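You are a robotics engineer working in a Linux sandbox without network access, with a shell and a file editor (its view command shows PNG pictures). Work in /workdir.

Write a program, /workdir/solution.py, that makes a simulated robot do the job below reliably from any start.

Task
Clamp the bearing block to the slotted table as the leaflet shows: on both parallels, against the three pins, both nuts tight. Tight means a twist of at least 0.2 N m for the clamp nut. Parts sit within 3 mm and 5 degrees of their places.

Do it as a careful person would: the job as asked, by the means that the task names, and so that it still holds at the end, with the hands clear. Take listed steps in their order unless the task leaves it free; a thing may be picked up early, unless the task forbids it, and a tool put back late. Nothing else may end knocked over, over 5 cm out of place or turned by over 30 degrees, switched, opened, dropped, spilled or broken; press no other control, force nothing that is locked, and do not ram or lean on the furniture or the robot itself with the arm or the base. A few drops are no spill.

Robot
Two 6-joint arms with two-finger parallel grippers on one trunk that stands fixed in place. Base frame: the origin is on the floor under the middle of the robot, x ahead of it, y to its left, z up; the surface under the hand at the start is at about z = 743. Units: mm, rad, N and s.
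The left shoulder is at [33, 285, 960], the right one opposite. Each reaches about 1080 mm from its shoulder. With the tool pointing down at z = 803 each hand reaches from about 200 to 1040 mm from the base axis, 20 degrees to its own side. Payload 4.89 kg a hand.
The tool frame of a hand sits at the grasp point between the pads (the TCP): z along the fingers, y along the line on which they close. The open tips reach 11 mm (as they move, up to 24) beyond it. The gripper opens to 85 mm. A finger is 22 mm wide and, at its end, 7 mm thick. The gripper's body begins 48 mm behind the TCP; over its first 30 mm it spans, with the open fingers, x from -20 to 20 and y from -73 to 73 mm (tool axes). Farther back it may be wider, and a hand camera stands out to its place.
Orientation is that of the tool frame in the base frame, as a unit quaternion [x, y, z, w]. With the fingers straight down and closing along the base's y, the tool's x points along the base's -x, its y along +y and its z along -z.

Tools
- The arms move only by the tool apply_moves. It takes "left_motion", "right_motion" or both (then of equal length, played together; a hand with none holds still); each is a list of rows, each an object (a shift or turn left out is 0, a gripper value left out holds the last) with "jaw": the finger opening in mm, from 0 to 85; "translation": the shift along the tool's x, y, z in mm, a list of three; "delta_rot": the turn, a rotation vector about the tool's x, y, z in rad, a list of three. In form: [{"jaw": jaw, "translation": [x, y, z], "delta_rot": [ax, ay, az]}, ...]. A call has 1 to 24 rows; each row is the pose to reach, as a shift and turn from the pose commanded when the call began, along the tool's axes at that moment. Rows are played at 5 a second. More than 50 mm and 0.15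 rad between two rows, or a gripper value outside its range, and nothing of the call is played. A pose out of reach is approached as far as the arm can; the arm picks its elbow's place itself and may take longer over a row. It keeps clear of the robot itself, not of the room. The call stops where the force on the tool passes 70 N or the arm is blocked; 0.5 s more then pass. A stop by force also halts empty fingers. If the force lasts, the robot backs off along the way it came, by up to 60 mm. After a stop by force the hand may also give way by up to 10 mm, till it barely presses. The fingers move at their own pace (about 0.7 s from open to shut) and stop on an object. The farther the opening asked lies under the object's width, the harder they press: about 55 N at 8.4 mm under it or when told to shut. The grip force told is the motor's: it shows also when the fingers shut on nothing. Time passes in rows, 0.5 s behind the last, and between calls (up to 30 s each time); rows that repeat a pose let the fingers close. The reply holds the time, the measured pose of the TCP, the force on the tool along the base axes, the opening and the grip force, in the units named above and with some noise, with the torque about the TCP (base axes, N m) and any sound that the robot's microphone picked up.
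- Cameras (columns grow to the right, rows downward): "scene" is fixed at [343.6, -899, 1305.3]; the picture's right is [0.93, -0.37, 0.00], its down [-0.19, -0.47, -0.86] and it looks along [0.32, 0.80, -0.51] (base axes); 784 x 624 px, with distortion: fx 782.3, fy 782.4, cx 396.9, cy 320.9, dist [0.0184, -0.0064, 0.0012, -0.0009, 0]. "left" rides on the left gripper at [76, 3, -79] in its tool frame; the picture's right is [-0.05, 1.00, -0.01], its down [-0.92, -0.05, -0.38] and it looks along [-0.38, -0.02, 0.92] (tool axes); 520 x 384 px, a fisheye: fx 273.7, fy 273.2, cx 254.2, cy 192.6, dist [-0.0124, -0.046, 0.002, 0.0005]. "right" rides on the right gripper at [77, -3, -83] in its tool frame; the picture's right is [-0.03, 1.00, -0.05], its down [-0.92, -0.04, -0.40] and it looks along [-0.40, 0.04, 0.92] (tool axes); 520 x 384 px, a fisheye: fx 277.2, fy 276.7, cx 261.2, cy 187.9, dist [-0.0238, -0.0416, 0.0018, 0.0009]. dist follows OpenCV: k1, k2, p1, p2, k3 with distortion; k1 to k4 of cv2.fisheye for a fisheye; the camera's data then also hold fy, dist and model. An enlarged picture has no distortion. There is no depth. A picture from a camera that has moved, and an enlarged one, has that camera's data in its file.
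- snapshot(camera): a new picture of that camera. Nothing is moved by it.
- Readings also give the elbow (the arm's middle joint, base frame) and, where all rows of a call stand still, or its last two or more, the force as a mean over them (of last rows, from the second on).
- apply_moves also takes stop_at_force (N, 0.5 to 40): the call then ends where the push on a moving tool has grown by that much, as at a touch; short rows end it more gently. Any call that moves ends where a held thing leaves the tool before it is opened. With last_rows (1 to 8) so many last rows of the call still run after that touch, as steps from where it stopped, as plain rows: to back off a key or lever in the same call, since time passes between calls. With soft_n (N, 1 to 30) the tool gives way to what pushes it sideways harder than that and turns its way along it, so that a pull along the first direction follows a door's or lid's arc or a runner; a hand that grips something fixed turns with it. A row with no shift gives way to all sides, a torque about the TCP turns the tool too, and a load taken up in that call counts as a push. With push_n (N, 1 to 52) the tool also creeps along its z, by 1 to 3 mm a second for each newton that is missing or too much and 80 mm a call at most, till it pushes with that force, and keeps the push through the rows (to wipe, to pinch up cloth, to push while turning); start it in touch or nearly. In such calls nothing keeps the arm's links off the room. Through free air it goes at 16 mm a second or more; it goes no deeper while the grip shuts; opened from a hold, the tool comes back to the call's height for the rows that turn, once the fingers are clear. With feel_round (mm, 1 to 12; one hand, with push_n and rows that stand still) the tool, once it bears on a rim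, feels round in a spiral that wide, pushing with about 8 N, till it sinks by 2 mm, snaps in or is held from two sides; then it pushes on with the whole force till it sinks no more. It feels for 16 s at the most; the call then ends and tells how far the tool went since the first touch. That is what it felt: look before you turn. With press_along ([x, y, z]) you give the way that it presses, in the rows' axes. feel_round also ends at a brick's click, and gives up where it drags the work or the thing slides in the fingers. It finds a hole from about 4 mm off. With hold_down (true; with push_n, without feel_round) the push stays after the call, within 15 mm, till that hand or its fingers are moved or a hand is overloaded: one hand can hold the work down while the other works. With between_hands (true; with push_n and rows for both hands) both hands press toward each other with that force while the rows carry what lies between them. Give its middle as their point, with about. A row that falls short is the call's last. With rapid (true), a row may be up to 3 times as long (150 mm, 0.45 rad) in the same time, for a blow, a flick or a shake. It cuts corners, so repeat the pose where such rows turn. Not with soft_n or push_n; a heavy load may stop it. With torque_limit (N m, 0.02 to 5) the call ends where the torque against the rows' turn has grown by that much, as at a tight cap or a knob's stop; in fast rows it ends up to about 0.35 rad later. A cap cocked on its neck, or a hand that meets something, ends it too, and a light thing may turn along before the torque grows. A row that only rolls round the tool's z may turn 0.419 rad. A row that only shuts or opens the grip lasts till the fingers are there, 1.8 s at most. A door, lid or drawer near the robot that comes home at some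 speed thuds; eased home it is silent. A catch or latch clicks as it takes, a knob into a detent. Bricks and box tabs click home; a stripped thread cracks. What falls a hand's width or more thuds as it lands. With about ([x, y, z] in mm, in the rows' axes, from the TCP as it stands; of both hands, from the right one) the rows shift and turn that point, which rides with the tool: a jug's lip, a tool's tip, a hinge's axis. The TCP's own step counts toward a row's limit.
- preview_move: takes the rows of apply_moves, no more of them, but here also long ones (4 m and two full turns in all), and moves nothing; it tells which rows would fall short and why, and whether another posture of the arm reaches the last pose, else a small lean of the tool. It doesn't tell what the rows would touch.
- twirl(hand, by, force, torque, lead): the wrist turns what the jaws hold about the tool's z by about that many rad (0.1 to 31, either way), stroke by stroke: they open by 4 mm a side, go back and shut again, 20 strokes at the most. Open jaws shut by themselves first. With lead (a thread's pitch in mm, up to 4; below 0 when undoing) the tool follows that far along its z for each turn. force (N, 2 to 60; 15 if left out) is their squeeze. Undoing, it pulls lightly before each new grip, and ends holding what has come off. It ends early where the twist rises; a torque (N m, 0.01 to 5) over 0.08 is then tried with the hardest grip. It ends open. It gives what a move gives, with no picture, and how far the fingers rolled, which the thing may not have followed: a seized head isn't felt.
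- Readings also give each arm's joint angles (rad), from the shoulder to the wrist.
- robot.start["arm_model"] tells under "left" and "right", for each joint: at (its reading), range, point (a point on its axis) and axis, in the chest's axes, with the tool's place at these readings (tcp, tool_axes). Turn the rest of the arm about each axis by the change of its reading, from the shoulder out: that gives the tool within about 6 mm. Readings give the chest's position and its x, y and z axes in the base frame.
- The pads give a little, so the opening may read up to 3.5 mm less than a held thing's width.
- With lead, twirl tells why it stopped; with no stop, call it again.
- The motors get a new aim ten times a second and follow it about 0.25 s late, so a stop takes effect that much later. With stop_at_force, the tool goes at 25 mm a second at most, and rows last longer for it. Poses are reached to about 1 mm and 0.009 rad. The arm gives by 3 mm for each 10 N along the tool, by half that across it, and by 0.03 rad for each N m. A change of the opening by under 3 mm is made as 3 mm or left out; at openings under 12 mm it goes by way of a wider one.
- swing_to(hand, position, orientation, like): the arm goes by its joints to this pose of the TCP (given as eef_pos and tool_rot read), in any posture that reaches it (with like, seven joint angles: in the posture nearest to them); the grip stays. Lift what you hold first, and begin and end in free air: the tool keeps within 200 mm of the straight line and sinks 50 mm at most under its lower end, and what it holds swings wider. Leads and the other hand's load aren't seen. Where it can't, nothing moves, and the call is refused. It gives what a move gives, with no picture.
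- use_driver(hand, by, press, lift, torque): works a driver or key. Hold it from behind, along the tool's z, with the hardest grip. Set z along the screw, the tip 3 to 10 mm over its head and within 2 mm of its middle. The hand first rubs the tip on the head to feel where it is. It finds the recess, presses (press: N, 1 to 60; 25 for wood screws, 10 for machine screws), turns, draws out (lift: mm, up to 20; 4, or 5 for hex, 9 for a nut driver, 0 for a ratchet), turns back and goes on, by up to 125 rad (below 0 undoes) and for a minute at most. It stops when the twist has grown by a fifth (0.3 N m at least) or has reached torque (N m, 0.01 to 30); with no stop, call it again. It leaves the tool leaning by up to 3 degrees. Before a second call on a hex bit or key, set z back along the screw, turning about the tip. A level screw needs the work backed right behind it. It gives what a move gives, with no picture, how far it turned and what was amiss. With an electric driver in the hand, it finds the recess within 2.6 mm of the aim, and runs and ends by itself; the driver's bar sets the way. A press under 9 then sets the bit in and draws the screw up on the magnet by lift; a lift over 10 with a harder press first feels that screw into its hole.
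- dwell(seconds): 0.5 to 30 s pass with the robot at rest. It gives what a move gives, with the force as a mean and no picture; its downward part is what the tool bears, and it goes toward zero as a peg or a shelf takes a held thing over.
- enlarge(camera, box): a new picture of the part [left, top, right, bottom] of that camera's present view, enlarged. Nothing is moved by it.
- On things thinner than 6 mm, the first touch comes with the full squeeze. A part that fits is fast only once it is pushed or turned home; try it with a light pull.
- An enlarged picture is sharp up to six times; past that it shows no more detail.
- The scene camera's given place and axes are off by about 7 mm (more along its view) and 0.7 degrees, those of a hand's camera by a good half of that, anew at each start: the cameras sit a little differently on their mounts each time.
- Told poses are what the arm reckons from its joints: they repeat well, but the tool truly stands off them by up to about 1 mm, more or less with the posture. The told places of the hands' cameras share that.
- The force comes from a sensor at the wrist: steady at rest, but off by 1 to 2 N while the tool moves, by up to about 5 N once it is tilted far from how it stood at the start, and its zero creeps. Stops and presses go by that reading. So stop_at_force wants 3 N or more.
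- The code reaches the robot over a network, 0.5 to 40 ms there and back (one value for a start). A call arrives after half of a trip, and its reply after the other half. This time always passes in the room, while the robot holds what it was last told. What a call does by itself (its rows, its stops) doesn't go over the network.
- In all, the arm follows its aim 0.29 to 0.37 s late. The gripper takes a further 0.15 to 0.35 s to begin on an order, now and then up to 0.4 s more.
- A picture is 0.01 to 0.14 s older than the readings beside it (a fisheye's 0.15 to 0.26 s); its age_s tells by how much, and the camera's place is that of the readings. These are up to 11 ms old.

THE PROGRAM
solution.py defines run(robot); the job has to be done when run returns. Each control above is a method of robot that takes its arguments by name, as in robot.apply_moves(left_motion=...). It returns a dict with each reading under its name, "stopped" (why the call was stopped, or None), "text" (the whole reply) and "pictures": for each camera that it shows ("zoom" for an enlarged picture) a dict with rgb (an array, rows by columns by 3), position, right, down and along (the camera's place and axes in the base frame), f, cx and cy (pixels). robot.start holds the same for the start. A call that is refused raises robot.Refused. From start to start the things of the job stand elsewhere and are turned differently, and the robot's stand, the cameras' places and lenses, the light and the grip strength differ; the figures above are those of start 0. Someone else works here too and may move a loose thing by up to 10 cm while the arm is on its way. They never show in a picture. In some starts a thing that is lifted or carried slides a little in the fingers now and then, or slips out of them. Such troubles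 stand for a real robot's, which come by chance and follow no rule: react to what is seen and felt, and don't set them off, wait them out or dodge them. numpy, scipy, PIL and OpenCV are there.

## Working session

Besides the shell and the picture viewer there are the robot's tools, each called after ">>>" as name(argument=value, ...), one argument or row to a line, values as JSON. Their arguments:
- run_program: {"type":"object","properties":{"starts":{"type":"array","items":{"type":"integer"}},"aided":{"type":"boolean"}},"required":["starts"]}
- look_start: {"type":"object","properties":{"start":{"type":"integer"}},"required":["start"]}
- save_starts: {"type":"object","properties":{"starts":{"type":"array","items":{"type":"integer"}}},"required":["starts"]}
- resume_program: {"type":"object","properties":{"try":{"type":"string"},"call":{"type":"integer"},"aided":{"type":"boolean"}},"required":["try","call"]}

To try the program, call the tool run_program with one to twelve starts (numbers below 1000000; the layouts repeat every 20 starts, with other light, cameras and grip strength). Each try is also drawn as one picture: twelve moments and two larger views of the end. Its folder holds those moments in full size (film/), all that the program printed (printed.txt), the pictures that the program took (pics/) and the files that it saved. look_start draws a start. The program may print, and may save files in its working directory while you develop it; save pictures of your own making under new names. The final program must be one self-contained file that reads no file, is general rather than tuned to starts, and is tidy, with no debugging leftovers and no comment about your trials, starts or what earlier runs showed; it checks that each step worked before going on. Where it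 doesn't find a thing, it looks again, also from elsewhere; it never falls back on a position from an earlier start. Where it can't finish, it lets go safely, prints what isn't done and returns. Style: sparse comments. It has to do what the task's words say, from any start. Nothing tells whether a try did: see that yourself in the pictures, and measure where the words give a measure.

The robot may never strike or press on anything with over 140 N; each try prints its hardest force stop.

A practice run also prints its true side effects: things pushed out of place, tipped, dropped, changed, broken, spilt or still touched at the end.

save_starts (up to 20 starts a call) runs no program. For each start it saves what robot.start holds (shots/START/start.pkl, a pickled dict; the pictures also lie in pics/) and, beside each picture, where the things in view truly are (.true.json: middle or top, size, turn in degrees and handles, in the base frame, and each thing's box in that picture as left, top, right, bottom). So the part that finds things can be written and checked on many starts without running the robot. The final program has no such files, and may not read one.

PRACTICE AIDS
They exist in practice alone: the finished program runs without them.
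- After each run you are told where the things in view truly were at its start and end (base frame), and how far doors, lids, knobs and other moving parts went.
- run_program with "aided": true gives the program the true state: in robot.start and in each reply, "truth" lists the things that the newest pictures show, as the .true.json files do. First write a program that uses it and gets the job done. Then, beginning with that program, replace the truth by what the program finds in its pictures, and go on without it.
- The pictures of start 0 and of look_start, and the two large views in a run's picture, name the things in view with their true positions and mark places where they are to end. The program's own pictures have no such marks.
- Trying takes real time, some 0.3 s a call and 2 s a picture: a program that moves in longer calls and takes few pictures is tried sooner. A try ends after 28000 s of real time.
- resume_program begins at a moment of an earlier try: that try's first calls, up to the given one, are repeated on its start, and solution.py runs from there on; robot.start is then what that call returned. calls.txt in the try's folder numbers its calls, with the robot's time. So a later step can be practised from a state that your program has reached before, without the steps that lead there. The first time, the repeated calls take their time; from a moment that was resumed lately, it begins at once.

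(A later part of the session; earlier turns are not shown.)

```bash
cd /workdir && cat src/c_view.py src/d_arm.py
```

```text
# ---------------------------------------------------------------- pictures

class View:
    """A picture and its camera. For a hand's camera, arm.fix corrects the told place."""

    def __init__(self, picture, arm=None):
        self.arm = arm
        self.rgb = np.asarray(picture["rgb"])
        self.size = np.array(self.rgb.shape[1::-1])
        self.told = np.eye(4)
        self.told[:3] = np.array([picture[key] for key in ("right", "down", "along", "position")]).T
        self.focal = np.array([picture["f"], picture.get("fy", picture["f"])])
        self.centre = np.array([picture["cx"], picture["cy"]]) - 0.5
        self.model, self.dist = picture.get("model"), picture.get("dist")
        self.soft = cv2.GaussianBlur(self.rgb.astype(np.float32), (0, 0), 0.8) + 25
        self.tones = np.log(self.soft)
        self.odd = -5 * greenness(self.tones)
        self.opening = arm.opening if arm else None
        self.mask_hand()

    @property
    def camera(self):
        return shifted(self.told, self.arm.bias) @ self.arm.fix if self.arm else self.told

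    @property
    def eye(self):
        return self.camera[:3, 3]

    @property
    def tool(self):
        return shifted(self.told, self.arm.bias) @ inv(self.arm.mount)

    def project(self, points):
        p = apply(inv(self.camera), points)
        r, k = np.maximum(np.hypot(p[..., 0], p[..., 1]), 1e-9), self.dist
        if self.model == "fisheye":
            a = np.minimum(np.arctan2(r, p[..., 2]), 1.4)
            aa = a * a
            xy = p[..., :2] * (a * (1 + aa * (k[0] + aa * (k[1] + aa * (k[2] + aa * k[3])))) / r)[..., None]
        else:
            xy = p[..., :2] / np.maximum(p[..., 2], 0.2 * r)[..., None]
            if self.model:
                rr = np.minimum((xy * xy).sum(-1, keepdims=True), 1)
                xy = xy * (1 + rr * (k[0] + rr * k[1]) + 2 * (xy @ [k[3], k[2]])[..., None]) + rr * [k[3], k[2]]
        return xy * self.focal + self.centre

    def mask_hand(self):
        """Notes how far each pixel lies from the camera's own hand and from the picture's border."""
        free = np.zeros(self.rgb.shape[:2], np.uint8)
        free[1:-1, 1:-1] = 1
        if self.model == "fisheye":
            free &= cv2.circle(0 * free, tuple(int(c) for c in self.centre), int(self.focal[0]), 1, -1)
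        if self.arm:
            for corners in hand_shape(self.opening).corners[:10] + [PALM]:
                pixels = self.project(apply(self.tool @ FROM_HAND, corners))
                cv2.fillConvexPoly(free, cv2.convexHull(np.int32(pixels.round())), 0)
        self.room = cv2.distanceTransform(free, cv2.DIST_L2, 3)

    def covers(self, pixels, margin=4):
        return sample(self.room, pixels) > margin


def sample(image, pixels):
    if pixels.ndim == 2:
        return sample(image, pixels[None])[0] if len(pixels) else np.zeros((0,) + image.shape[2:])
    return cv2.remap(image, pixels.astype(np.float32), None, cv2.INTER_LINEAR, borderMode=cv2.BORDER_REPLICATE)


def find_edges(view, pixels, normals, span, against_bench=False):
    """For each pixel, the offset along its normal to the best edge near it, and that edge's contrast."""
    steps = np.arange(-np.ceil(span) - 2, np.ceil(span) + 3)
    across = pixels[:, None] + steps[:, None] * normals[:, None]
    side = (normals[:, ::-1] * [1, -1])[:, None]
    strips = [sample(view.soft, across + k * side) for k in (-1.5, 0, 1.5)]
    mean = sum(strips) / 3
    level = mean[:, 2:-2].mean(-1)
    slope = contrast(mean[:, 2:] - mean[:, :-2])
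    askew = contrast(strips[2] - strips[0])[:, 2:-2] / 1.5
    before, here, after = slope[:, :-2], slope[:, 1:-1], slope[:, 2:]
    strength = here / level * ((here >= before) & (here > after) & (askew < 0.6 * here + 0.01 * level))
    if against_bench:
        odd = sample(view.odd, across)
        strength *= ramp(odd[:, :-4] - odd[:, 4:], 0.1, 0.4)
    best = np.arange(len(pixels)), (strength * np.exp(-1.4 * (steps[2:-2] / span) ** 2)).argmax(1)
    bend = np.minimum(before[best] - 2 * here[best] + after[best], -1e-6)
    return steps[2:-2][best[1]] + np.clip(0.5 * (before[best] - after[best]) / bend, -0.5, 0.5), strength[best]


def contrast(change):
    grey = change.mean(-1)
    return np.sqrt(grey ** 2 + 2 * ((change - grey[..., None]) ** 2).sum(-1))


def greenness(tones):
    return tones[..., 1] - (tones[..., 0] + tones[..., 2]) / 2


def ramp(value, low, high):
    return np.clip((value - low) / (high - low), 0, 1)


class Match:
    """The edges that a shape at pose T should show in a view, paired with those found within span mm."""

    def __init__(self, view, shape, T, span, others=(), against_bench=False):
        self.view = view
        index, outline = shape.visible_edges(apply(inv(T), view.eye))
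        points = apply(T, shape.points[index])
        pixels = view.project(points)
        along = view.project(points + 0.1 * shape.tangents[index] @ T[:3, :3].T) - pixels
        length = 10 * norm(along) * shape.lengths[index]
        self.px_per_mm = view.focal[0] / norm(apply(T, shape.middle) - view.eye)
        self.span = max(1.5, span * self.px_per_mm)
        keep = view.covers(pixels, 2 + view.focal[0] / 130) & (outline | (not against_bench))
        for other in others:
            if keep.any():
                keep[keep] = ~other.hides(view.eye, points[keep])
        self.share = length[keep].sum() / max(length.sum(), 1e-9)
        self.points, self.length, self.outline = shape.points[index[keep]], length[keep], outline[keep]
        self.normals = unit(along[keep])[:, ::-1] * [1, -1]
        outside = view.project(points + 0.1 * (shape.one + shape.other)[index] @ T[:3, :3].T) - pixels
        self.normals[(self.normals * outside[keep]).sum(1) < 0] *= -1
        self.offsets = strength = np.zeros(0)
        if keep.any():
            self.offsets, strength = find_edges(view, pixels[keep], self.normals, self.span, against_bench)
        self.found = pixels[keep] + self.offsets[:, None] * self.normals
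        self.strength = ramp(strength, 0.025, 0.085)

    def misses(self, T):
        return ((self.view.project(apply(T, self.points)) - self.found) * self.normals).sum(1)

    def weights(self, misses):
        scatter = np.hypot(0.4, 0.15 * self.px_per_mm)
        return self.strength * self.length / 8 / scatter ** 2 / (1 + (2.5 * misses / self.span) ** 2)

    def support(self):
        """The length of edge that is found where it should be, and the length looked for."""
        weight = self.length * np.where(self.outline, 1, 0.5)
        slack = np.hypot(0.8, 0.5 * self.px_per_mm)
        return (weight * self.strength * ramp(abs(self.offsets), 1.6 * slack, 0.8 * slack)).sum(), weight.sum()


def refine(x, sigma, misses, weights, rounds=3):
    """Reweighted Gauss-Newton on x, which is drawn toward zero with the spread sigma."""
    free = np.flatnonzero(sigma)
    here = misses(x)
    slopes = np.array([(misses(x + 1e-4 * np.eye(len(x))[i]) - here) / 1e-4 for i in free]).T
    prior = 1 / np.asarray(sigma, float)[free] ** 2
    step = np.zeros(len(free))
    for _ in range(rounds):
        w = weights(here + slopes @ step)
        step = -np.linalg.solve(slopes.T @ (slopes * w[:, None]) + np.diag(prior),
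                                slopes.T @ (w * here) + prior * x[free])
    x = x.copy()
    x[free] += step
    return x


def weigh(matches, misses):
    pieces = np.split(misses, np.cumsum([len(m.points) for m in matches]))
    return np.concatenate([m.weights(piece) for m, piece in zip(matches, pieces)] + [np.ones(len(pieces[-1]))])


def support(matches):
    found, wanted = np.sum([m.support() for m in matches] + [(0, 1e-6)], axis=0)
    return found / wanted


def fit(views, things, sigma, spans, others=(), frame=None, against_bench=False):
    """The common move that lays things onto their edges, and the share of their edges that is then found.

    sigma: how far they may shift along and turn about the frame's axes.
    """
    frame = pose(things[0].middle) if frame is None else frame
    pairs = list(itertools.product(views, things))

    def move(y):
        return frame @ pose(y[:3], y[3:]) @ inv(frame)

    def match(span):
        return [Match(view, thing.shape, move(x) @ thing.T, span, [other for other in others if other is not thing],
                      against_bench) for view, thing in pairs]

    def misses(y):
        D = move(y)
        return np.concatenate([m.misses(D @ thing.T) for m, (_, thing) in zip(matches, pairs)])

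    x = np.zeros(6)
    for span in spans:
        matches = match(span)
        x = refine(x, sigma, misses, lambda values: weigh(matches, values))
    return move(x), support(match(1))


def fitted(views, thing, *args, **options):
    D, score = fit(views, [thing], *args, **options)
    return Thing(thing.kind, thing.shape, D @ thing.T, score)


# ---------------------------------------------------------------- arms

class Trouble(Exception):
    """A step did not work."""


class Dropped(Trouble):
    """The part left the fingers."""


def attitude(lean, spin):
    """The tool's orientation: spun about the vertical from DOWN, then leant by a rotation vector."""
    return pose(turn=lean) @ pose(turn=spin * Z) @ DOWN


def lean_and_spin(T):
    lean = swing(-Z, T[:3, 2])
    return lean, heading((pose(turn=-lean) @ T @ DOWN)[:3, 0])


class Arm:
    """One arm. Poses are those it tells plus bias, so that both arms agree on where the table is."""

    def __init__(self, robot, name):
        self.robot, self.name, self.reading = robot, name, robot.start
        self.side = 1 if name == "left" else -1
        self.bias, self.fix, self.mounts = np.zeros(3), np.eye(4), []
        self.aim = self.tool
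        self.note_mount(robot.start["pictures"][name])
        model = robot.start["arm_model"][name]
        point, axis = np.array(model["point"]), np.array(model["axis"])
        self.base = point[0] + robot.start["chest position"]
        self.offset = (point[5] - point[0]) @ axis[1]
        self.length = sum(norm(np.cross(point[b] - point[a], axis[1])) for a, b in ((1, 3), (3, 4)))
        self.wrist_link = abs((point[6] - point[4]) @ axis[5])
        self.hand_length = abs((model["tcp"] - point[5]) @ axis[6])
        self.rest = shifted(DOWN, self.base + [290, -120 * self.side, 90])

    @property
    def tool(self):
        turn = Rotation.from_quat(self.reading[self.name + "_tool_rot"]).as_rotvec()
        return pose(self.reading[self.name + "_eef_pos"] + self.bias, turn)

    @property
    def opening(self):
        return self.reading[self.name + "_opening"]

    @property
    def twist(self):
        return self.reading[self.name + "_torque"][2]

    @property
    def roll(self):
        return self.reading[self.name + "_joint angles"][-1]

    def posture(self, T):
        """For a tool pose: the shoulder's bearing, the wrist's roll, the arm's stretch, the wrist's joints."""
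        wrist = T[:3, 3] - self.hand_length * T[:3, 2]
        out = wrist - self.base
        bearing = heading(out) - np.arcsin(np.clip(self.offset / norm(out[:2]), -1, 1))
        across = np.array([-np.sin(bearing), np.cos(bearing), 0])
        link = unit(np.cross(T[:3, 2], across))
        middle = wrist - self.wrist_link * link
        inner = middle - self.offset * across
        roll = np.arctan2(-link @ T[:3, 1], -link @ T[:3, 0])
        return bearing, roll, norm(inner - self.base), np.array([wrist, middle, inner])

    def reaches(self, T, spare=0.0):
        _, roll, stretch, joints = self.posture(T)
        idle_hand = self.rest[:2, 3] * [1, -1]
        return (abs(roll) < 2.95 - spare / 100 and 260 < stretch < self.length - 8 - spare
                and norm(np.vstack([joints, T[:3, 3]])[:, :2] - idle_hand).min() > 210 + spare)

    def between(self, start, end, step=45.0, turn=0.14):
        """Poses from start to end, spinning the way round that the wrist allows."""
        (lean0, spin0), (lean1, spin1) = lean_and_spin(start), lean_and_spin(end)
        by_joints = sum(self.posture(end)[:2]) - sum(self.posture(start)[:2])
        spin = by_joints + wrap(spin1 - spin0 - by_joints)
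        shift = end[:3, 3] - start[:3, 3]
        n = int(max(norm(shift) / step, (abs(spin) + norm(lean1 - lean0)) / turn)) + 1
        return [shifted(attitude(lean0 + f * (lean1 - lean0), spin0 + f * spin), start[:3, 3] + f * shift)
                for f in np.arange(1, n + 1) / n]

    def play(self, poses, jaw=None, **options):
        """Plays the poses as rows; returns why that was stopped, or None."""
        for first in range(0, len(poses), 24):
            batch = poses[first:first + 24]
            rows = [{"translation": D[:3, 3].tolist(), "delta_rot": rotvec(D).tolist()}
                    for D in (inv(self.aim) @ T for T in batch)]
            if jaw is not None:
                rows[0]["jaw"] = float(np.clip(jaw, 0, 85))
            try:
                self.reading = self.robot.apply_moves(**{self.name + "_motion": rows}, **options)
            except self.robot.Refused as refusal:
                raise Trouble(f"a move was refused: {refusal}") from None
            self.aim = batch[-1]
            if self.reading["stopped"]:
                self.aim = self.tool
                if "left the tool" in self.reading["stopped"]:
                    raise Dropped("a part slipped out of the fingers")
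                return self.reading["stopped"]
        return None

    def move(self, stations, jaw=None, step=45.0, **options):
        """Goes by the stations. The arm has a dead band, so one reading corrects the aim only in part."""
        poses = []
        for start, end in zip([self.aim] + list(stations), stations):
            poses += self.between(start, end, step)
        stopped = self.play(poses + poses[-1:] * 2, jaw, **options)
        error = inv(self.aim) @ self.tool
        far = norm(error[:3, 3]) > 1.5 or norm(rotvec(error)) > 0.015
        self.aim = self.tool if far else self.aim @ pose(0.6 * error[:3, 3], 0.4 * rotvec(error))
        return stopped or ("it fell short" if norm(error[:3, 3]) > 8 else None)

    def go(self, *stations, jaw=None, step=45.0):
        stopped = self.move(stations, jaw, step)
        if stopped:
            raise Trouble(f"the {self.name} arm did not get there: {stopped}")

    def feel(self, target, force, step=2.0):
        """A slow move that ends at a touch; tells whether it did."""
        return bool(self.move([target], None, step, stop_at_force=force))

    def screw(self, angle, lead=0.0, step=0.4, about=None, **options):
        """Turns the tool clockwise, seen from above, and sinks by the lead for each turn."""
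        axis = self.aim[:3, 2] if about is None else -Z
        angles = np.linspace(0, angle, int(abs(angle) / step) + 2)[1:]
        return self.play([shifted(turned(self.aim, a * axis, about), -lead * a / (2 * np.pi) * Z) for a in angles],
                         **options)

    def set_jaw(self, opening):
        self.play([self.aim] * 3, opening)

    def note_mount(self, picture):
        told = np.eye(4)
        told[:3] = np.array([picture[key] for key in ("right", "down", "along", "position")]).T
        self.mounts.append(inv(self.tool) @ shifted(told, self.bias))
        mean = np.mean(self.mounts, axis=0)
        self.mount = pose(mean[:3, 3], rotvec(mean))

    def look(self):
        picture = self.robot.snapshot(camera=self.name)["pictures"][self.name]
        self.note_mount(picture)
        return View(picture, self)
```

```bash
cd /workdir && cat src/h_job.py
```

```text
# ---------------------------------------------------------------- moving about and looking

SLIDE = (3, 0.3, 3, 0, 0.15, 0)
ROLL = 2.85
TIGHT = 0.42


class Worker:
    def __init__(self, robot):
        self.robot = robot
        self.arms = [Arm(robot, name) for name in ("left", "right")]
        self.arm = self.bench = self.planner = None
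        self.held = None

    def use(self, arm):
        """One arm works at a time; the other waits by the trunk."""
        if self.arm and self.arm is not arm:
            self.travel(self.arm.rest)
        self.arm = arm

    def travel(self, target, jaw=None):
        """Up, across over all parts and clear of the leaflet, and down."""
        arm = self.arm
        if not self.planner:
            return arm.go(target, jaw=jaw)
        up, over = (self.planner.aloft(T, self.held) for T in (arm.aim, target))
        direct = arm.between(up, over)
        middle = direct[len(direct) // 2]
        inward = unit((arm.rest - middle)[:3, 3] * [1, 1, 0])
        routes = [[up, over]] + [[up, shifted(middle, by * inward), over] for by in (50, 110, 180)]
        routes += [[up, shifted(up, by * inward), shifted(over, by * inward), over] for by in (60, 130)]

        def room(route):
            poses = [T for a, b in zip(route, route[1:]) for T in arm.between(a, b, 25)]
            return min(self.planner.headroom(arm, T, self.held) for T in poses)

        wanted = min(20, room([up, up]), room([over, over])) - 1
        route = next((r for r in routes if room(r) > wanted), None) or max(routes, key=room)
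        return arm.go(*route, target, jaw=jaw, step=30 if self.held else 45)

    def viewpoint(self, arm, target, spin, distance, tilt=0.0):
        """A pose whose camera looks at the target, leant outward as far as the reach makes it necessary."""
        out = unit((target - arm.base) * [1, 1, 0])
        T = attitude((0, 0, 0), heading(out) + spin)
        T = shifted(T, target - apply(T, arm.mount[:3, 3] + distance * np.array([-0.2, 0, 0.98])))
        for angle in np.arange(tilt, 0.9, 0.05):
            leant = turned(T, angle * np.cross(out, Z), target)
            if arm.reaches(leant, 5) and (not self.planner or self.planner.headroom(arm, leant) > 25):
                return leant
        return None

    def tour(self, arm, stops):
        views = []
        for stop in stops:
            T = self.viewpoint(arm, *stop)
            if T is not None:
                self.use(arm)
                self.travel(T, jaw=85)
                views.append(arm.look())
        return views

    def touch_table(self, arm, table, scale):
        """The told height of the shut fingertips on the table's top."""
        spot = apply(table, np.multiply((-95 * arm.side, -26, TOP), scale))
        T = shifted(attitude((0, 0, 0), heading(spot - arm.base)), spot + fingertip(0) * Z)
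        if not arm.reaches(shifted(T, 120 * Z), 5):
            return []
        self.use(arm)
        arm.go(shifted(T, 120 * Z), shifted(T, 14 * Z), jaw=0)
        felt = arm.feel(shifted(T, -8 * Z), 4)
        height = arm.tool[2, 3] - arm.bias[2] - fingertip(0)
        arm.go(shifted(T, 120 * Z))
        return [(arm, height)] if felt else []

    def overview(self, arm, table):
        return self.tour(arm, [(apply(table, (-x * arm.side, y, 0)), spin * arm.side, 340) for x, y, spin in (
            (110, 240, 1), (380, 240, 0), (250, 150, -1.2), (420, 50, -0.5), (230, 0, 0.3), (380, -140, 0),
            (110, -150, 0.6))])

    def survey(self):
        """Finds the table, fits the cameras' seats on it, then finds the leaflet and the parts."""
        views, touches = [], []
        for arm in self.arms:
            arm.go(arm.rest, jaw=85)
        for arm in self.arms:
            self.use(arm)
            arm.go(shifted(DOWN, (660, 130 * arm.side, 1080)))
            views.append(arm.look())
        _, table, scale = rough_table(views, 740)
        close, wide = [], []
        for arm in self.arms[::-1]:
            middle = apply(table, (-25 * arm.side, 0, TOP))
            close += self.tour(arm, [(middle, -2.2, 260), (middle, -1.3, 280), (middle, 0, 260, 0.45),
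                                     (middle, 0.5 * arm.side, 230), (middle, 1.3, 280), (middle, 2.2, 260)])
            wide += self.overview(arm, table)
        table, scale, score = calibrate(close, self.arms, table, scale, (16, 12, 9, 6, 4, 3, 2, 1.5, 1))
        if score < 0.5:
            raise Trouble("the slotted table was not found")
        for arm in self.arms:
            touches += self.touch_table(arm, table, scale)
        views = close + wide
        for view in views:
            view.mask_hand()
        near = [view for view in views if norm((view.eye - table[:3, 3])[:2]) < 330]
        table, scale, _ = calibrate(near, self.arms, table, scale, (3, 2, 1.5, 1, 1), touches)
        self.bench = Bench(table, scale, find_leaflet(wide, table).T)
        self.planner = Planner(self.bench, self.arms)
        self.bench.detect(views)

    def search(self, middle, radius=140):
        """Looks from several sides at what now lies round a point."""
        middle = np.r_[middle[:2], self.bench.height]
        arm = min(self.arms, key=lambda arm: norm(arm.base - middle) - 100 * (arm is self.arm))
        outward_frame = flat(*middle, heading(middle - arm.base))
        views = []
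        for angle in np.radians([180, 108, 36, -36, -108]):
            for spread, distance in itertools.product((0.8, 0.4, 0), (270, 350)):
                spot = apply(outward_frame, spread * radius * np.array([np.cos(angle), np.sin(angle), 0]) + 30 * X)
                found = self.tour(arm, [(spot, 0.9 * np.sin(angle), distance)])
                views += found
                if found:
                    break
        self.bench.detect(views, middle, radius)

    def locate(self, views, thing, slack=2.5):
        """A standing part, fitted afresh; its score tells whether it is there."""
        turn = 0 if thing.kind in ROUND and abs(thing.T[2, 2]) > 0.9 else 0.04 * slack
        return fitted(views, thing, (slack, slack, 0, 0, 0, turn), (1.6 * slack, slack, 1.5, 1, 0.7),
                      self.bench.around(thing) + self.carried())

    def carried(self):
        return [self.held.at(self.arm.tool @ self.held.T)] if self.held else []


# ---------------------------------------------------------------- taking parts and setting them down

class Handler(Worker):
    """While a part is held, self.held has its pose in the tool's frame."""

    width = hold = None

    def over(self, thing, T, opening, by):
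        """The tool's pose T, raised until the fingertips are that far over the part."""
        return shifted(T, (thing.points[:, 2].max() - apply(T, fingertip(opening) * Z)[2] + by) * Z)

    def take(self, hop):
        """Grips a part, looking twice on the way down whether it is still there."""
        arm, thing, views = hop.arm, hop.thing, []
        self.use(arm)
        self.travel(self.planner.aloft(thing.T @ hop.pick), jaw=hop.opening)
        target = self.over(thing, thing.T @ hop.pick, hop.opening, 14)
        for _ in range(2):
            if arm.feel(target, 7, step=10):
                self.search(thing.middle)
                raise Trouble(f"the fingers met something on the way to the {thing.kind}")
            views.append(arm.look())
            seen = self.locate(views[-1:], thing)
            if seen.score < 0.45:
                self.search(thing.middle)
                raise Trouble(f"the {thing.kind} is no longer where it was")
            thing.T = seen.T
            target = thing.T @ hop.pick
        arm.set_jaw(0)
        if abs(arm.opening - hop.width) > 4:
            arm.set_jaw(hop.opening)
            self.search(thing.middle)
            raise Trouble(f"the fingers missed the {thing.kind}")
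        tips = fingertip(hop.width) * Z
        off = apply(inv(arm.tool) @ target, tips) - tips
        self.held, self.width = thing.at(pose(off * [1, 0, 1]) @ inv(hop.grip)), hop.width
        self.bench.things.remove(thing)
        view = arm.look()
        self.held = self.in_hand(view, self.held, (1.5, 0.5, 0, 0, 0, 0))
        self.hold = self.held, self.in_hand(view, self.held, SLIDE)

    def lift(self):
        if self.arm.feel(shifted(self.arm.aim, 22 * Z), 30, step=5):
            raise Trouble(f"the {self.held.kind} is stuck")

    def in_hand(self, view, held, sigma, spans=(3, 2, 1, 0.7)):
        pads = view.tool @ pose((fingertip(self.width) - 6) * Z)
        seen = fitted([view], held.at(view.tool @ held.T), sigma, spans, frame=pads)
        seen.T = inv(view.tool) @ seen.T
        return seen

    def check_hold(self, view):
        """Compares the hold with the picture taken at the grip, and follows the part if it has slid."""
        gripped, then = self.hold
        now = self.in_hand(view, self.held, SLIDE)
        if now.score < then.score - 0.15:
            pads = fingertip(self.width) * Z
            guesses = [gripped.at(shifted(turned(gripped.T, turn * Y, pads), (x, 0, z)))
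                       for x in (-4, 0, 4) for z in (0, 5) for turn in (-0.2, 0, 0.2)]
            best = max((self.in_hand(view, guess, SLIDE, (5, 3, 2, 1, 0.7)) for guess in guesses),
                       key=lambda seen: seen.score)
            now = best if best.score > now.score + 0.08 else now
        slid = norm(now.points - then.points).max()
        self.held = gripped.at(now.T @ inv(then.T) @ gripped.T) if slid > 1.5 else gripped
        if self.held.kind == "bolt":
            bolt = self.held.at(view.tool @ self.held.T)
            bolt = fitted([view], bolt, (0.3, 0.3, 0, 0, 0, 0.04), (2, 1, 0.7), frame=bolt.T)
            self.held = bolt.at(inv(view.tool) @ bolt.T)
        return slid

    def holding(self, T, rise=0.0):
        """The tool's pose that has the held part at T, or that far over it."""
        return shifted(T, rise * Z) @ inv(self.held.T)

    def lower(self, T, rise, force=6):
        """Lowers the held part from that far over T until it bears; returns how far over T that is."""
        if not self.arm.feel(self.holding(T, rise), force, step=5):
            self.arm.feel(self.holding(T, -5), force)
        return (self.arm.tool @ self.held.T - T)[2, 3]

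    def let_go(self, T, opening):
        """Leaves the held part standing at about T, and looks how it stands."""
        thing = self.held.at(T)
        self.arm.set_jaw(opening)
        self.held = None
        self.bench.things.append(thing)
        self.arm.go(self.over(thing, self.arm.aim, opening, 25), step=8)
        seen = self.locate([self.arm.look()], thing)
        thing.T, thing.score = seen.T, seen.score
        return thing

    def put_aside(self, T, opening):
        self.travel(self.holding(T, 25))
        self.check_hold(self.arm.look())
        self.lower(T, 6)
        thing = self.let_go(T, opening)
        if thing.score < 0.5:
            self.search(thing.middle)
        return thing


# ---------------------------------------------------------------- the job

class Job(Handler):
    def sight(self, T, rise, aside=0.0):
        """Looks from over a place on the table: the place as this posture of the arm tells it, and the view."""
        self.travel(self.holding(T, rise) @ pose(aside * Y))
        view = self.arm.look()
        if self.check_hold(view) > 1.5:
            raise Trouble(f"the {self.held.kind} has slid in the fingers")
        marks = [self.bench.table] + [thing for thing in self.bench.things if thing.place and thing.kind == "pin"]
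        D, _ = fit([view], marks, (0.7, 0.7, 0, 0, 0, 0.004), (2, 1.5, 1, 0.7),
                   self.bench.others() + self.carried() + [Beyond(T[:3, 3], 110)], pose(T[:3, 3]))
        return D @ T, view

    def seat(self, T, depth):
        """Lowers the held part into or over its counterpart, feeling round if it lands on the rim."""
        if self.lower(T, depth + 3) > 2.5:
            self.arm.play([self.arm.aim] * 2, push_n=10, feel_round=4)
            self.arm.aim = self.arm.tool
            if (self.arm.tool @ self.held.T - T)[2, 3] > 2.5:
                raise Trouble(f"the {self.held.kind} did not go home")

    def set_down(self, T, place):
        T, _ = self.sight(T, 35)
        if abs(self.lower(T, 4)) > 3:
            raise Trouble(f"the {place.kind} does not bear on the table")

    def set_pin(self, T, place):
        depth = (TOP - LEDGE) * self.bench.scale
        self.seat(self.sight(T, depth + 30)[0], depth)

    def set_bolt(self, T, place):
        """Stands the bolt on the ledge at the slot's mouth and slides it in."""
        entry, _ = self.sight(shifted(T, place.lead_in), 25)
        floor = self.lower(entry, 4, 5)
        if abs(floor) > 3:
            raise Trouble("the bolt does not stand on the ledge")
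        self.arm.feel(self.holding(shifted(entry, -place.lead_in), floor), 16, step=4)

    def set_block(self, T, place):
        """Just over the parallels, pushes the block against the back pins and the side pin; then sets it down."""
        axes = self.bench.table.T[:3, :3]
        T, _ = self.sight(T, 45)
        clear = shifted(T, axes @ (2.5, -2.5, 0))
        if any(self.arm.feel(self.holding(clear, rise), 6, step=5) for rise in (25, 2)):
            raise Trouble("the block met something on its way down")
        for way in (Y, -X):
            if not self.arm.feel(shifted(self.arm.aim, 8 * axes @ way), 5, step=1):
                raise Trouble("the block did not meet the pins")
        if not self.arm.feel(shifted(self.arm.aim, axes @ (1.5, -1.2, -7)), 8):
            raise Trouble("the block does not bear on the parallels")

    def aim_at_bolt(self, T, place):
        """Brings the held part over its bolt: its pose when it is down, and how far the bolt stands over that."""
        bolt = next(t for t in self.bench.things if t.kind == "bolt" and t.place and t.place.side == place.side)
        above = bolt.points[:, 2].max() - place.T[2, 3]
        _, view = self.sight(T, above + 14, 26)
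        seen = self.locate([view], bolt, 1.5)
        off = apply(inv(place.T), seen.T[:3, 3]) * [place.kind == "nut", 1, 0]
        T = shifted(T, place.T[:3, :3] @ off)
        self.arm.go(self.holding(T, above + 14))
        return T, above

    def set_strap(self, T, place):
        self.seat(*self.aim_at_bolt(T, place))

    def set_nut(self, T, place):
        """Starts the nut with one long stroke, tries it with a light pull, and runs it down."""
        arm, lead = self.arm, PITCH * self.bench.scale
        T, above = self.aim_at_bolt(turned(T, (arm.posture(self.holding(T))[1] + ROLL - 0.3) * Z), place)
        self.lower(T, above + 3)
        arm.screw(ROLL - arm.roll, lead, 0.14, self.carried()[0].middle, torque_limit=0.25)
        started = arm.aim
        if not arm.feel(shifted(started, 5 * Z), 4, step=1):
            raise Trouble("the nut did not catch the thread")
        at = apply(inv(place.T) @ started, self.held.T[:3, 3])
        arm.feel(shifted(started, -at[0] * place.T[:3, 0]), 15)
        height = at[2]
        for _ in range(14):
            arm.set_jaw(self.width + 8)
            axis = apply(place.T, (0, at[1], max(height, 0) + 4.5 * self.bench.scale + fingertip(self.width)))
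            arm.play(arm.between(arm.aim, shifted(attitude((0, 0, 0), lean_and_spin(arm.aim)[1] + 0.1), axis)))
            arm.screw(-ROLL - arm.roll)
            arm.set_jaw(0)
            roll, idle = arm.roll, arm.twist
            snug = arm.screw(ROLL - roll, lead * (height > 0), 0.4 if height > lead else 0.2, torque_limit=0.25)
            height -= lead * (arm.roll - roll) / (2 * np.pi)
            if snug and height > 2.5:
                arm.screw(roll - arm.roll, lead)
            elif snug and self.tighten(idle):
                return
        raise Trouble("the nut did not get tight")

    def tighten(self, idle):
        """Turns on in small steps until the twist stays well over what is asked."""
        twists = [0.0]
        while self.arm.roll < ROLL:
            self.arm.screw(0.12 if twists[-1] < TIGHT else 0.04, step=0.04)
            twists.append(self.arm.twist - idle)
            if min(twists[-2:]) > TIGHT:
                return True
        return False

    def loose(self, kind, wanted):
        """The loose parts of a kind; if some are missing, the whole bench is looked over again."""
        for attempt in range(3):
            found = [thing for thing in self.bench.things if thing.kind == kind and not thing.place]
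            if found:
                return sorted(found, key=lambda thing: -thing.score)[:wanted]
            self.bench.detect([view for arm in self.arms for view in self.overview(arm, self.bench.table.T)])
        raise Trouble(f"a {kind} was not found")

    def make_way(self, things, places):
        """Puts a part on a free spot: one that can't go straight to its place, or else one that is in the way."""
        others = [thing for thing in self.bench.others(*things) if thing.kind in GRIPS and not thing.place]
        fresh = [thing for thing in things if thing not in self.shelved]
        spots = [thing.middle for thing in fresh] or [place.path[0][:3, 3] for place in places]
        others.sort(key=lambda other: other.distance(np.array(spots)).min())
        for thing in fresh + others[:2]:
            hop = self.planner.detour(thing)
            if hop:
                self.take(hop)
                self.lift()
                thing = self.put_aside(hop.end, hop.release)
                if thing.T[2, 2] > 0.9:
                    self.shelved.append(thing)
                return
        raise Trouble(f"no way to grip the {things[0].kind} was found")

    def fill(self, places):
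        """Brings a part to one of the places, and checks how it sits."""
        kind = places[0].kind
        things = self.loose(kind, len(places))
        hops = [self.planner.hop(thing, [(0, place.path) for place in places], 90 + 90 * (thing in self.shelved))
                for thing in things]
        hop = min(filter(None, hops), key=lambda hop: hop.cost, default=None)
        if not hop:
            return self.make_way(things, places)
        place = min(places, key=lambda place: norm((place.T - hop.end)[:2, 3]))
        self.take(hop)
        if kind == "bolt" and self.bench.table.distance(apply(hop.thing.T, -2 * Z)) < 0:
            self.arm.feel(self.holding(hop.end), 16, step=4)
        else:
            self.lift()
            getattr(self, "set_" + kind, self.set_down)(hop.end, place)
        at = self.carried()[0].T[:2, 3]
        thing = self.let_go(shifted(hop.end, np.r_[at - hop.end[:2, 3], 0]), hop.release)
        error = inv(hop.end) @ thing.T
        if thing.score < 0.35:
            self.search(thing.middle)
            raise Trouble(f"the {kind} is not seen in its place")
        if kind != "nut" and (norm(error[:3, 3]) > 2.2 or norm(rotvec(error)) > (0.07 if kind == "bolt" else 0.04)):
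            raise Trouble(f"the {kind} sits off its place")
        thing.place, place.thing = place, thing
        if kind == "pin":
            thing.T = hop.end

    def recover(self, trouble):
        """Gets the hand empty again, and finds what it dropped."""
        if isinstance(trouble, Dropped):
            self.held = None
            self.arm.set_jaw(self.width + 16)
            self.search(self.arm.tool[:3, 3])
        elif self.held:
            shelf = self.planner.shelf(self.arm, self.held, self.width)
            if not shelf:
                raise Trouble(f"there is no room to put the {self.held.kind} down")
            self.put_aside(*shelf)

    def work(self):
        self.shelved = []
        self.survey()
        for step in leaflet_steps(self.bench):
            trouble = None
            for _ in range(10):
                places = [place for place in step if not place.thing]
                if not places:
                    break
                try:
                    self.recover(trouble)
                    trouble = None
                    self.fill(places)
                except Trouble as new:
                    trouble = new
                    print(trouble)
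            else:
                return
        self.use(None)


def run(robot):
    Job(robot).work()
```

```bash
cd /workdir && cat src/e_find.py src/f_detect.py
```

```text
# ---------------------------------------------------------------- finding the table and the leaflet

def ground(x0, x1, y0, y1, z, step):
    grid = np.mgrid[x0:x1:step, y0:y1:step].transpose(1, 2, 0)
    return np.dstack([grid, np.full(grid.shape[:2], float(z))])


def rough_table(views, bench):
    """The best place for a grey plate with green all round it: its merit, pose and scale."""
    grid = ground(300, 1100, -600, 600, bench + LEDGE, 4)
    grey, seen = np.zeros((2,) + grid.shape[:2])
    for view in views:
        pixels = view.project(grid)
        covered, green = view.covers(pixels, 12), sample(greenness(view.tones), pixels)
        least, usual = np.percentile(green[covered], [8, 70])
        grey += covered * (2 * ramp(green, usual, least) - 1)
        seen += covered
    grey = np.float32(grey / np.maximum(seen, 1))
    places = []
    for yaw, scale in itertools.product(np.radians(np.arange(-135, -44, 2.5)), (0.93, 0.97, 1.01, 1.05)):
        local = abs(apply(flat(0, 0, 0, -yaw), ground(-200, 201, -200, 201, 0, 4)))
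        beyond = np.maximum(local[..., 0] - 154 * scale, local[..., 1] - 75 * scale) - 2
        inside, outside = (-40 < beyond) & (beyond < 0), (0 < beyond) & (beyond < 30)
        kernel = np.float32(inside / inside.sum() - outside / outside.sum()) / 2
        merit = cv2.filter2D(grey, -1, kernel, borderType=cv2.BORDER_CONSTANT)
        best = np.unravel_index(merit.argmax(), merit.shape)
        places.append((merit[best], flat(*grid[best][:2], bench, yaw), scale))
    return max(places, key=lambda place: place[0])


def calibrate(views, arms, table, scale, spans, touches=()):
    """Fits the table's pose and scale together with each camera's seat and each arm's bias.

    touches: (arm, told height of its fingertips on the table's top).
    """
    plain, detailed = table_shape(1, False), table_shape(1)
    x = np.concatenate([np.zeros(5)] + [np.r_[arm.fix[:3, 3], rotvec(arm.fix), arm.bias] for arm in arms])

    def adopt(y):
        for arm, own in zip(arms, y[5:].reshape(-1, 9)):
            arm.fix, arm.bias = pose(own[:3], own[3:6]), own[6:]
        return table @ flat(*y[:4]) @ np.diag([scale + y[4]] * 3 + [1])

    def misses(y):
        T = adopt(y)
        felt = [(height + arm.bias[2] - apply(T, TOP * Z)[2]) / 0.01 for arm, height in touches]
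        return np.concatenate([m.misses(T) for m in matches] + [felt])

    for span in spans:
        coarse = span > 3.5
        matches = [Match(view, plain if coarse else detailed, adopt(x), span, against_bench=coarse) for view in views]
        sigma = [20, 20, 10, 0.1, 0.05] + ([3, 3, 6] + [0.005] * 3 + [0 if coarse else 0.1] * 3) * len(arms)
        x = refine(x, sigma, misses, lambda values: weigh(matches, values))
    adopt(x)
    return table @ flat(*x[:4]), scale + x[4], min(support([m for m in matches if m.view.arm is arm]) for arm in arms)


def find_leaflet(views, table):
    """The leaning sheet behind the table: light just inside its border, darker just outside."""
    up, along = np.linspace(10, 150, 8), np.linspace(-200, 200, 16)
    inside, outside = (np.array([[side * (210 + out), v, 0] for v in up for side in SIGNS]
                                + [[u, -out, 0] for u in along]) for out in (-10, 10))
    spots = apply(table, ground(-200, 300, 120, 360, 0, 10)).reshape(-1, 1, 3)
    places = []
    for yaw in heading(table[:3, 0]) + np.radians(np.arange(-24, 25, 3)):
        T = flat(0, 0, 0, yaw) @ SHEET_LEAN
        merit = 0
        for view in views:
            a, b = (view.project(spots + apply(T, ring)) for ring in (inside, outside))
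            step = (sample(view.tones, a) - sample(view.tones, b))[..., 0]
            merit += (np.clip(step, -0.6, 0.6) * (view.covers(a) & view.covers(b))).sum(1)
        places.append((merit.max(), shifted(T, spots[merit.argmax(), 0])))
    T = max(places, key=lambda place: place[0])[1]
    return fitted(views, Thing("leaflet", SHEET, T), (20, 20, 0, 0.03, 0, 0.1), (12, 8, 5, 3, 2),
                  frame=T @ inv(SHEET_LEAN))


# ---------------------------------------------------------------- finding the parts

CELL = 2


def oddness(view, bench_points):
    """For each pixel, from 0 to 1, how little it looks like the green bench around it."""
    tones = view.tones
    colour = np.dstack([tones.mean(2), greenness(tones), tones[..., 2] - tones[..., 0]])
    pixels = view.project(bench_points)
    pixels = pixels[view.covers(pixels)]
    bench = np.zeros(view.room.shape, np.uint8)
    bench[tuple(np.int32(pixels).T[::-1])] = 1
    bench = (cv2.dilate(bench, np.ones((15, 15))) > 0) & (view.room > 4) if len(pixels) > 20 else view.room > 4
    around = np.median(colour[bench], axis=0)
    for limits, blur in (((0.6, 0.08, 0.15), 20), ((0.2, 0.05, 0.1), 12)):
        like = np.float32((abs(colour - around) < limits).all(2) & bench)[..., None]
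        sums = cv2.blur(cv2.blur(np.dstack([like * colour, like]), (2 * blur,) * 2), (2 * blur,) * 2)
        around = (sums[..., :3] + 0.02 * around) / (sums[..., 3:] + 0.02)
    light, green, blue = np.moveaxis(colour - around, 2, 0)
    return ramp(np.sqrt((light / 0.3) ** 2 + (np.minimum(green, 0) / 0.1) ** 2 + (blue / 0.22) ** 2), 0.45, 1.1)


def solidity(views, grid):
    """For a grid of points, how surely all views show something there, and how many views show the place."""
    total, least, count = np.zeros((3,) + grid.shape[:2], np.float32)
    least += 1
    for view in views:
        near = norm((grid - view.eye)[..., :2]) < 1.25 * (view.eye - grid)[..., 2]
        for box in ndimage.find_objects(near.astype(int)):
            pixels = view.project(grid[box])
            covered, odd = view.covers(pixels, 6) & near[box], sample(view.odd, pixels)
            total[box] += covered * odd
            count[box] += covered
            least[box] = np.minimum(least[box], np.where(covered, odd, 1))
    return np.float32((count >= 2) * (0.7 * ramp(total / np.maximum(count, 1), 0.4, 1) + 0.3 * least)), count


def shadow(shape, T, corner, size):
    """The cells that a shape covers from above, in a grid of that size that begins at that corner."""
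    mask = np.zeros(size, np.uint8)
    for corners in shape.corners:
        cells = (apply(T, corners)[:, :2] - corner) / CELL
        cv2.fillConvexPoly(mask, cv2.convexHull(np.int32(16 * cells[:, ::-1])), 1, shift=4)
    return mask > 0


def grown(mask, by):
    return cv2.distanceTransform(np.uint8(~mask), cv2.DIST_L2, 3) * CELL <= by


def best_overlap(patch, shape, rest, yaws):
    """Where a shape's shadow covers the patch best: the merit, the cell and the yaw."""
    half = int(shape.radius / CELL) + 5
    places = []
    for yaw in yaws:
        inside = shadow(shape, flat(0, 0, 0, yaw) @ rest, -half * CELL, (2 * half + 1,) * 2)
        outside = grown(inside, 7) & ~inside
        merit = cv2.filter2D(patch, -1, np.float32(inside / inside.sum() - outside / outside.sum()),
                             borderType=cv2.BORDER_CONSTANT)
        places.append((merit.max(), np.unravel_index(merit.argmax(), merit.shape), yaw))
    return max(places)


def nearest_views(views, point, count=6):
    seeing = [view for view in views if view.covers(view.project(point[None]), 12)[0]]
    return sorted(seeing, key=lambda view: norm(view.eye - point))[:count]


class Bench:
    """What stands where. Grids are laid out in the table's frame."""

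    def __init__(self, table, scale, leaflet):
        self.scale = scale
        self.shapes = {kind: Shape(*drawing, scale) for kind, drawing in DRAWINGS.items()}
        self.table = Thing("table", table_shape(scale), table)
        foot = flat(*leaflet[:2, 3], table[2, 3], heading(leaflet[:3, 0]))
        self.leaflet = Thing("leaflet", STAND, foot @ FROM_HAND)
        self.walls = Thing("walls", WALLS, table)
        self.things, self.clutter = [], np.zeros((0, 3))
        self.cells = ground(-590, 600, -270, 410, 0, CELL)
        self.bare = np.zeros(self.cells.shape[:2], bool)

    @property
    def height(self):
        return self.table.T[2, 3]

    def others(self, *left_out):
        return [thing for thing in [self.table, self.leaflet, self.walls] + self.things if thing not in left_out]

    def around(self, thing, within=70):
        return [other for other in self.others(thing) if other.distance(thing.middle) < thing.shape.radius + within]

    def footprint(self, thing):
        return shadow(thing.shape, inv(self.table.T) @ thing.T, self.cells[0, 0, :2], self.bare.shape)

    def covered(self, things, margin):
        return grown(np.any([self.footprint(thing) for thing in things], axis=0), margin)

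    def detect(self, views, middle=None, radius=np.inf):
        """Finds anew what lies on the bench within a circle."""
        middle = self.table.middle if middle is None else middle
        self.things = [t for t in self.things if t.place or norm((t.middle - middle)[:2]) > radius]
        self.clutter = self.clutter[norm((self.clutter - middle)[:, :2]) > radius]
        grid = apply(self.table.T, self.cells)
        open_bench = ~self.covered([self.table, self.leaflet], 30) & (abs(self.cells[..., 1] - 50) < 280)
        for view in views:
            view.odd = oddness(view, grid[::4, ::4][open_bench[::4, ::4]])
        (low, count), (high, _) = (solidity(views, grid + z * Z) for z in (4, 11))
        solid, away = np.maximum(low, high), norm((grid - middle)[..., :2])
        self.bare = np.where((count >= 2) & (away < radius), solid < 0.3, self.bare)
        solid *= ~self.covered(self.others(), 4)
        todo = (solid > 0.3) & (away < radius + 70)
        while todo.any():
            labels = ndimage.label(todo, np.ones((3, 3)))[0]
            blob = labels == np.bincount(labels[todo]).argmax()
            if blob.sum() < 10:
                break
            small = np.ptp(np.argwhere(blob), axis=0).max() * CELL < 260
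            thing = self.identify(views, solid, blob) if small else None
            if thing:
                self.things += [thing] + self.pins_in(views, thing)
                solid *= ~self.covered([thing], 4)
                todo &= ~self.covered([thing], 6)
                self.bare |= self.covered([thing], 10)
            else:
                todo &= ~blob
                if small and ndimage.binary_erosion(blob & (away < radius), np.ones((3, 3))).any():
                    columns = grid[blob & (away < radius)][::2, None] + np.arange(6, 125, 8)[:, None] * Z
                    firm = np.minimum.accumulate(solidity(views, columns)[0], axis=1) > 0.6
                    self.clutter = np.vstack([self.clutter, columns[firm]])

    def identify(self, views, solid, blob):
        """The part that explains a blob best, or None."""
        box = ndimage.find_objects(grown(blob, 14).astype(int))[0]
        filled = ndimage.binary_fill_holes(blob[box])
        patch = np.maximum(solid[box] * grown(blob, 4)[box], (filled & ~blob[box]) * solid[blob].mean())
        patch = np.float32(ramp(patch, 0, np.percentile(solid[blob], 70)))
        guesses = []
        for kind, shape in self.shapes.items():
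            for face in [-Z] + OTHER_FACES.get(kind, []):
                rest, upright = resting(shape, face), face[2] == -1
                area = shadow(shape, rest, -90, (90, 90)).sum()
                if 0.2 < area / filled.sum() < 2.2:
                    yaws = np.radians(np.arange(0, 180 if upright else 360, 9))
                    yaws = yaws[:1] if kind in ROUND and abs(face[2]) == 1 else yaws
                    merit, cell, yaw = best_overlap(patch, shape, rest, yaws)
                    spot = self.table.T @ flat(*self.cells[box][cell], yaw)
                    guesses.append((merit, kind, spot, rest, upright, len(yaws) > 1))
        found = []
        for merit, kind, spot, rest, upright, directed in sorted(guesses, key=lambda g: -g[0] - 0.3 * g[4]):
            shape, near = self.shapes[kind], nearest_views(views, spot[:3, 3])
            size = np.ptp(apply(rest, shape.points), axis=0)
            over = apply(spot, [[(0, 0, size[2] + 0.75 * size[:2].min() + 10)]])
            sure = {thing.kind for _, thing in found if thing.score > 0.7}
            if merit < 0.42 or sure and kind not in sure or kind in ROUND and solidity(views, over)[0].max() > 0.9:
                continue
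            turns = [0] if not directed or kind in ("pin", "parallel", "block", "dowel block") else [0, 180]
            if kind == "packer" or kind == "bolt" and upright:
                turns = [0, 90, 180, 270] if kind == "packer" else [0, 60, 120]
            for turn in np.radians(turns):
                thing = Thing(kind, shape, spot @ flat(0, 0, 0, turn) @ rest)
                sigma, others = (5, 5, 0, 0, 0, 0.2 * directed), self.around(thing)
                thing = fitted(near, thing, sigma, (9, 5), others, against_bench=True)
                thing = fitted(near, thing, sigma, (3, 2, 1.5), others)
                if blob[self.footprint(thing)].sum() > 0.3 * self.footprint(thing).sum():
                    found.append((thing.score + 0.3 * merit + 0.08 * upright, thing))
        found.sort(key=lambda f: -f[0])
        return found[0][1] if found and found[0][1].score > 0.55 and found[0][1].kind != "small nut" else None

    def pins_in(self, views, holder):
        pins = []
        for rim in holder.shape.rims if holder.kind == "dowel block" else []:
            pin = Thing("pin", self.shapes["pin"], holder.T @ flat(*rim.mean(0)[:2], 8 * self.scale))
            pin = fitted(nearest_views(views, pin.middle), pin, (1.5, 1.5, 1, 0, 0, 0), (3, 2, 1.5), [holder])
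            if pin.score > 0.55:
                pins.append(pin)
        return pins
```

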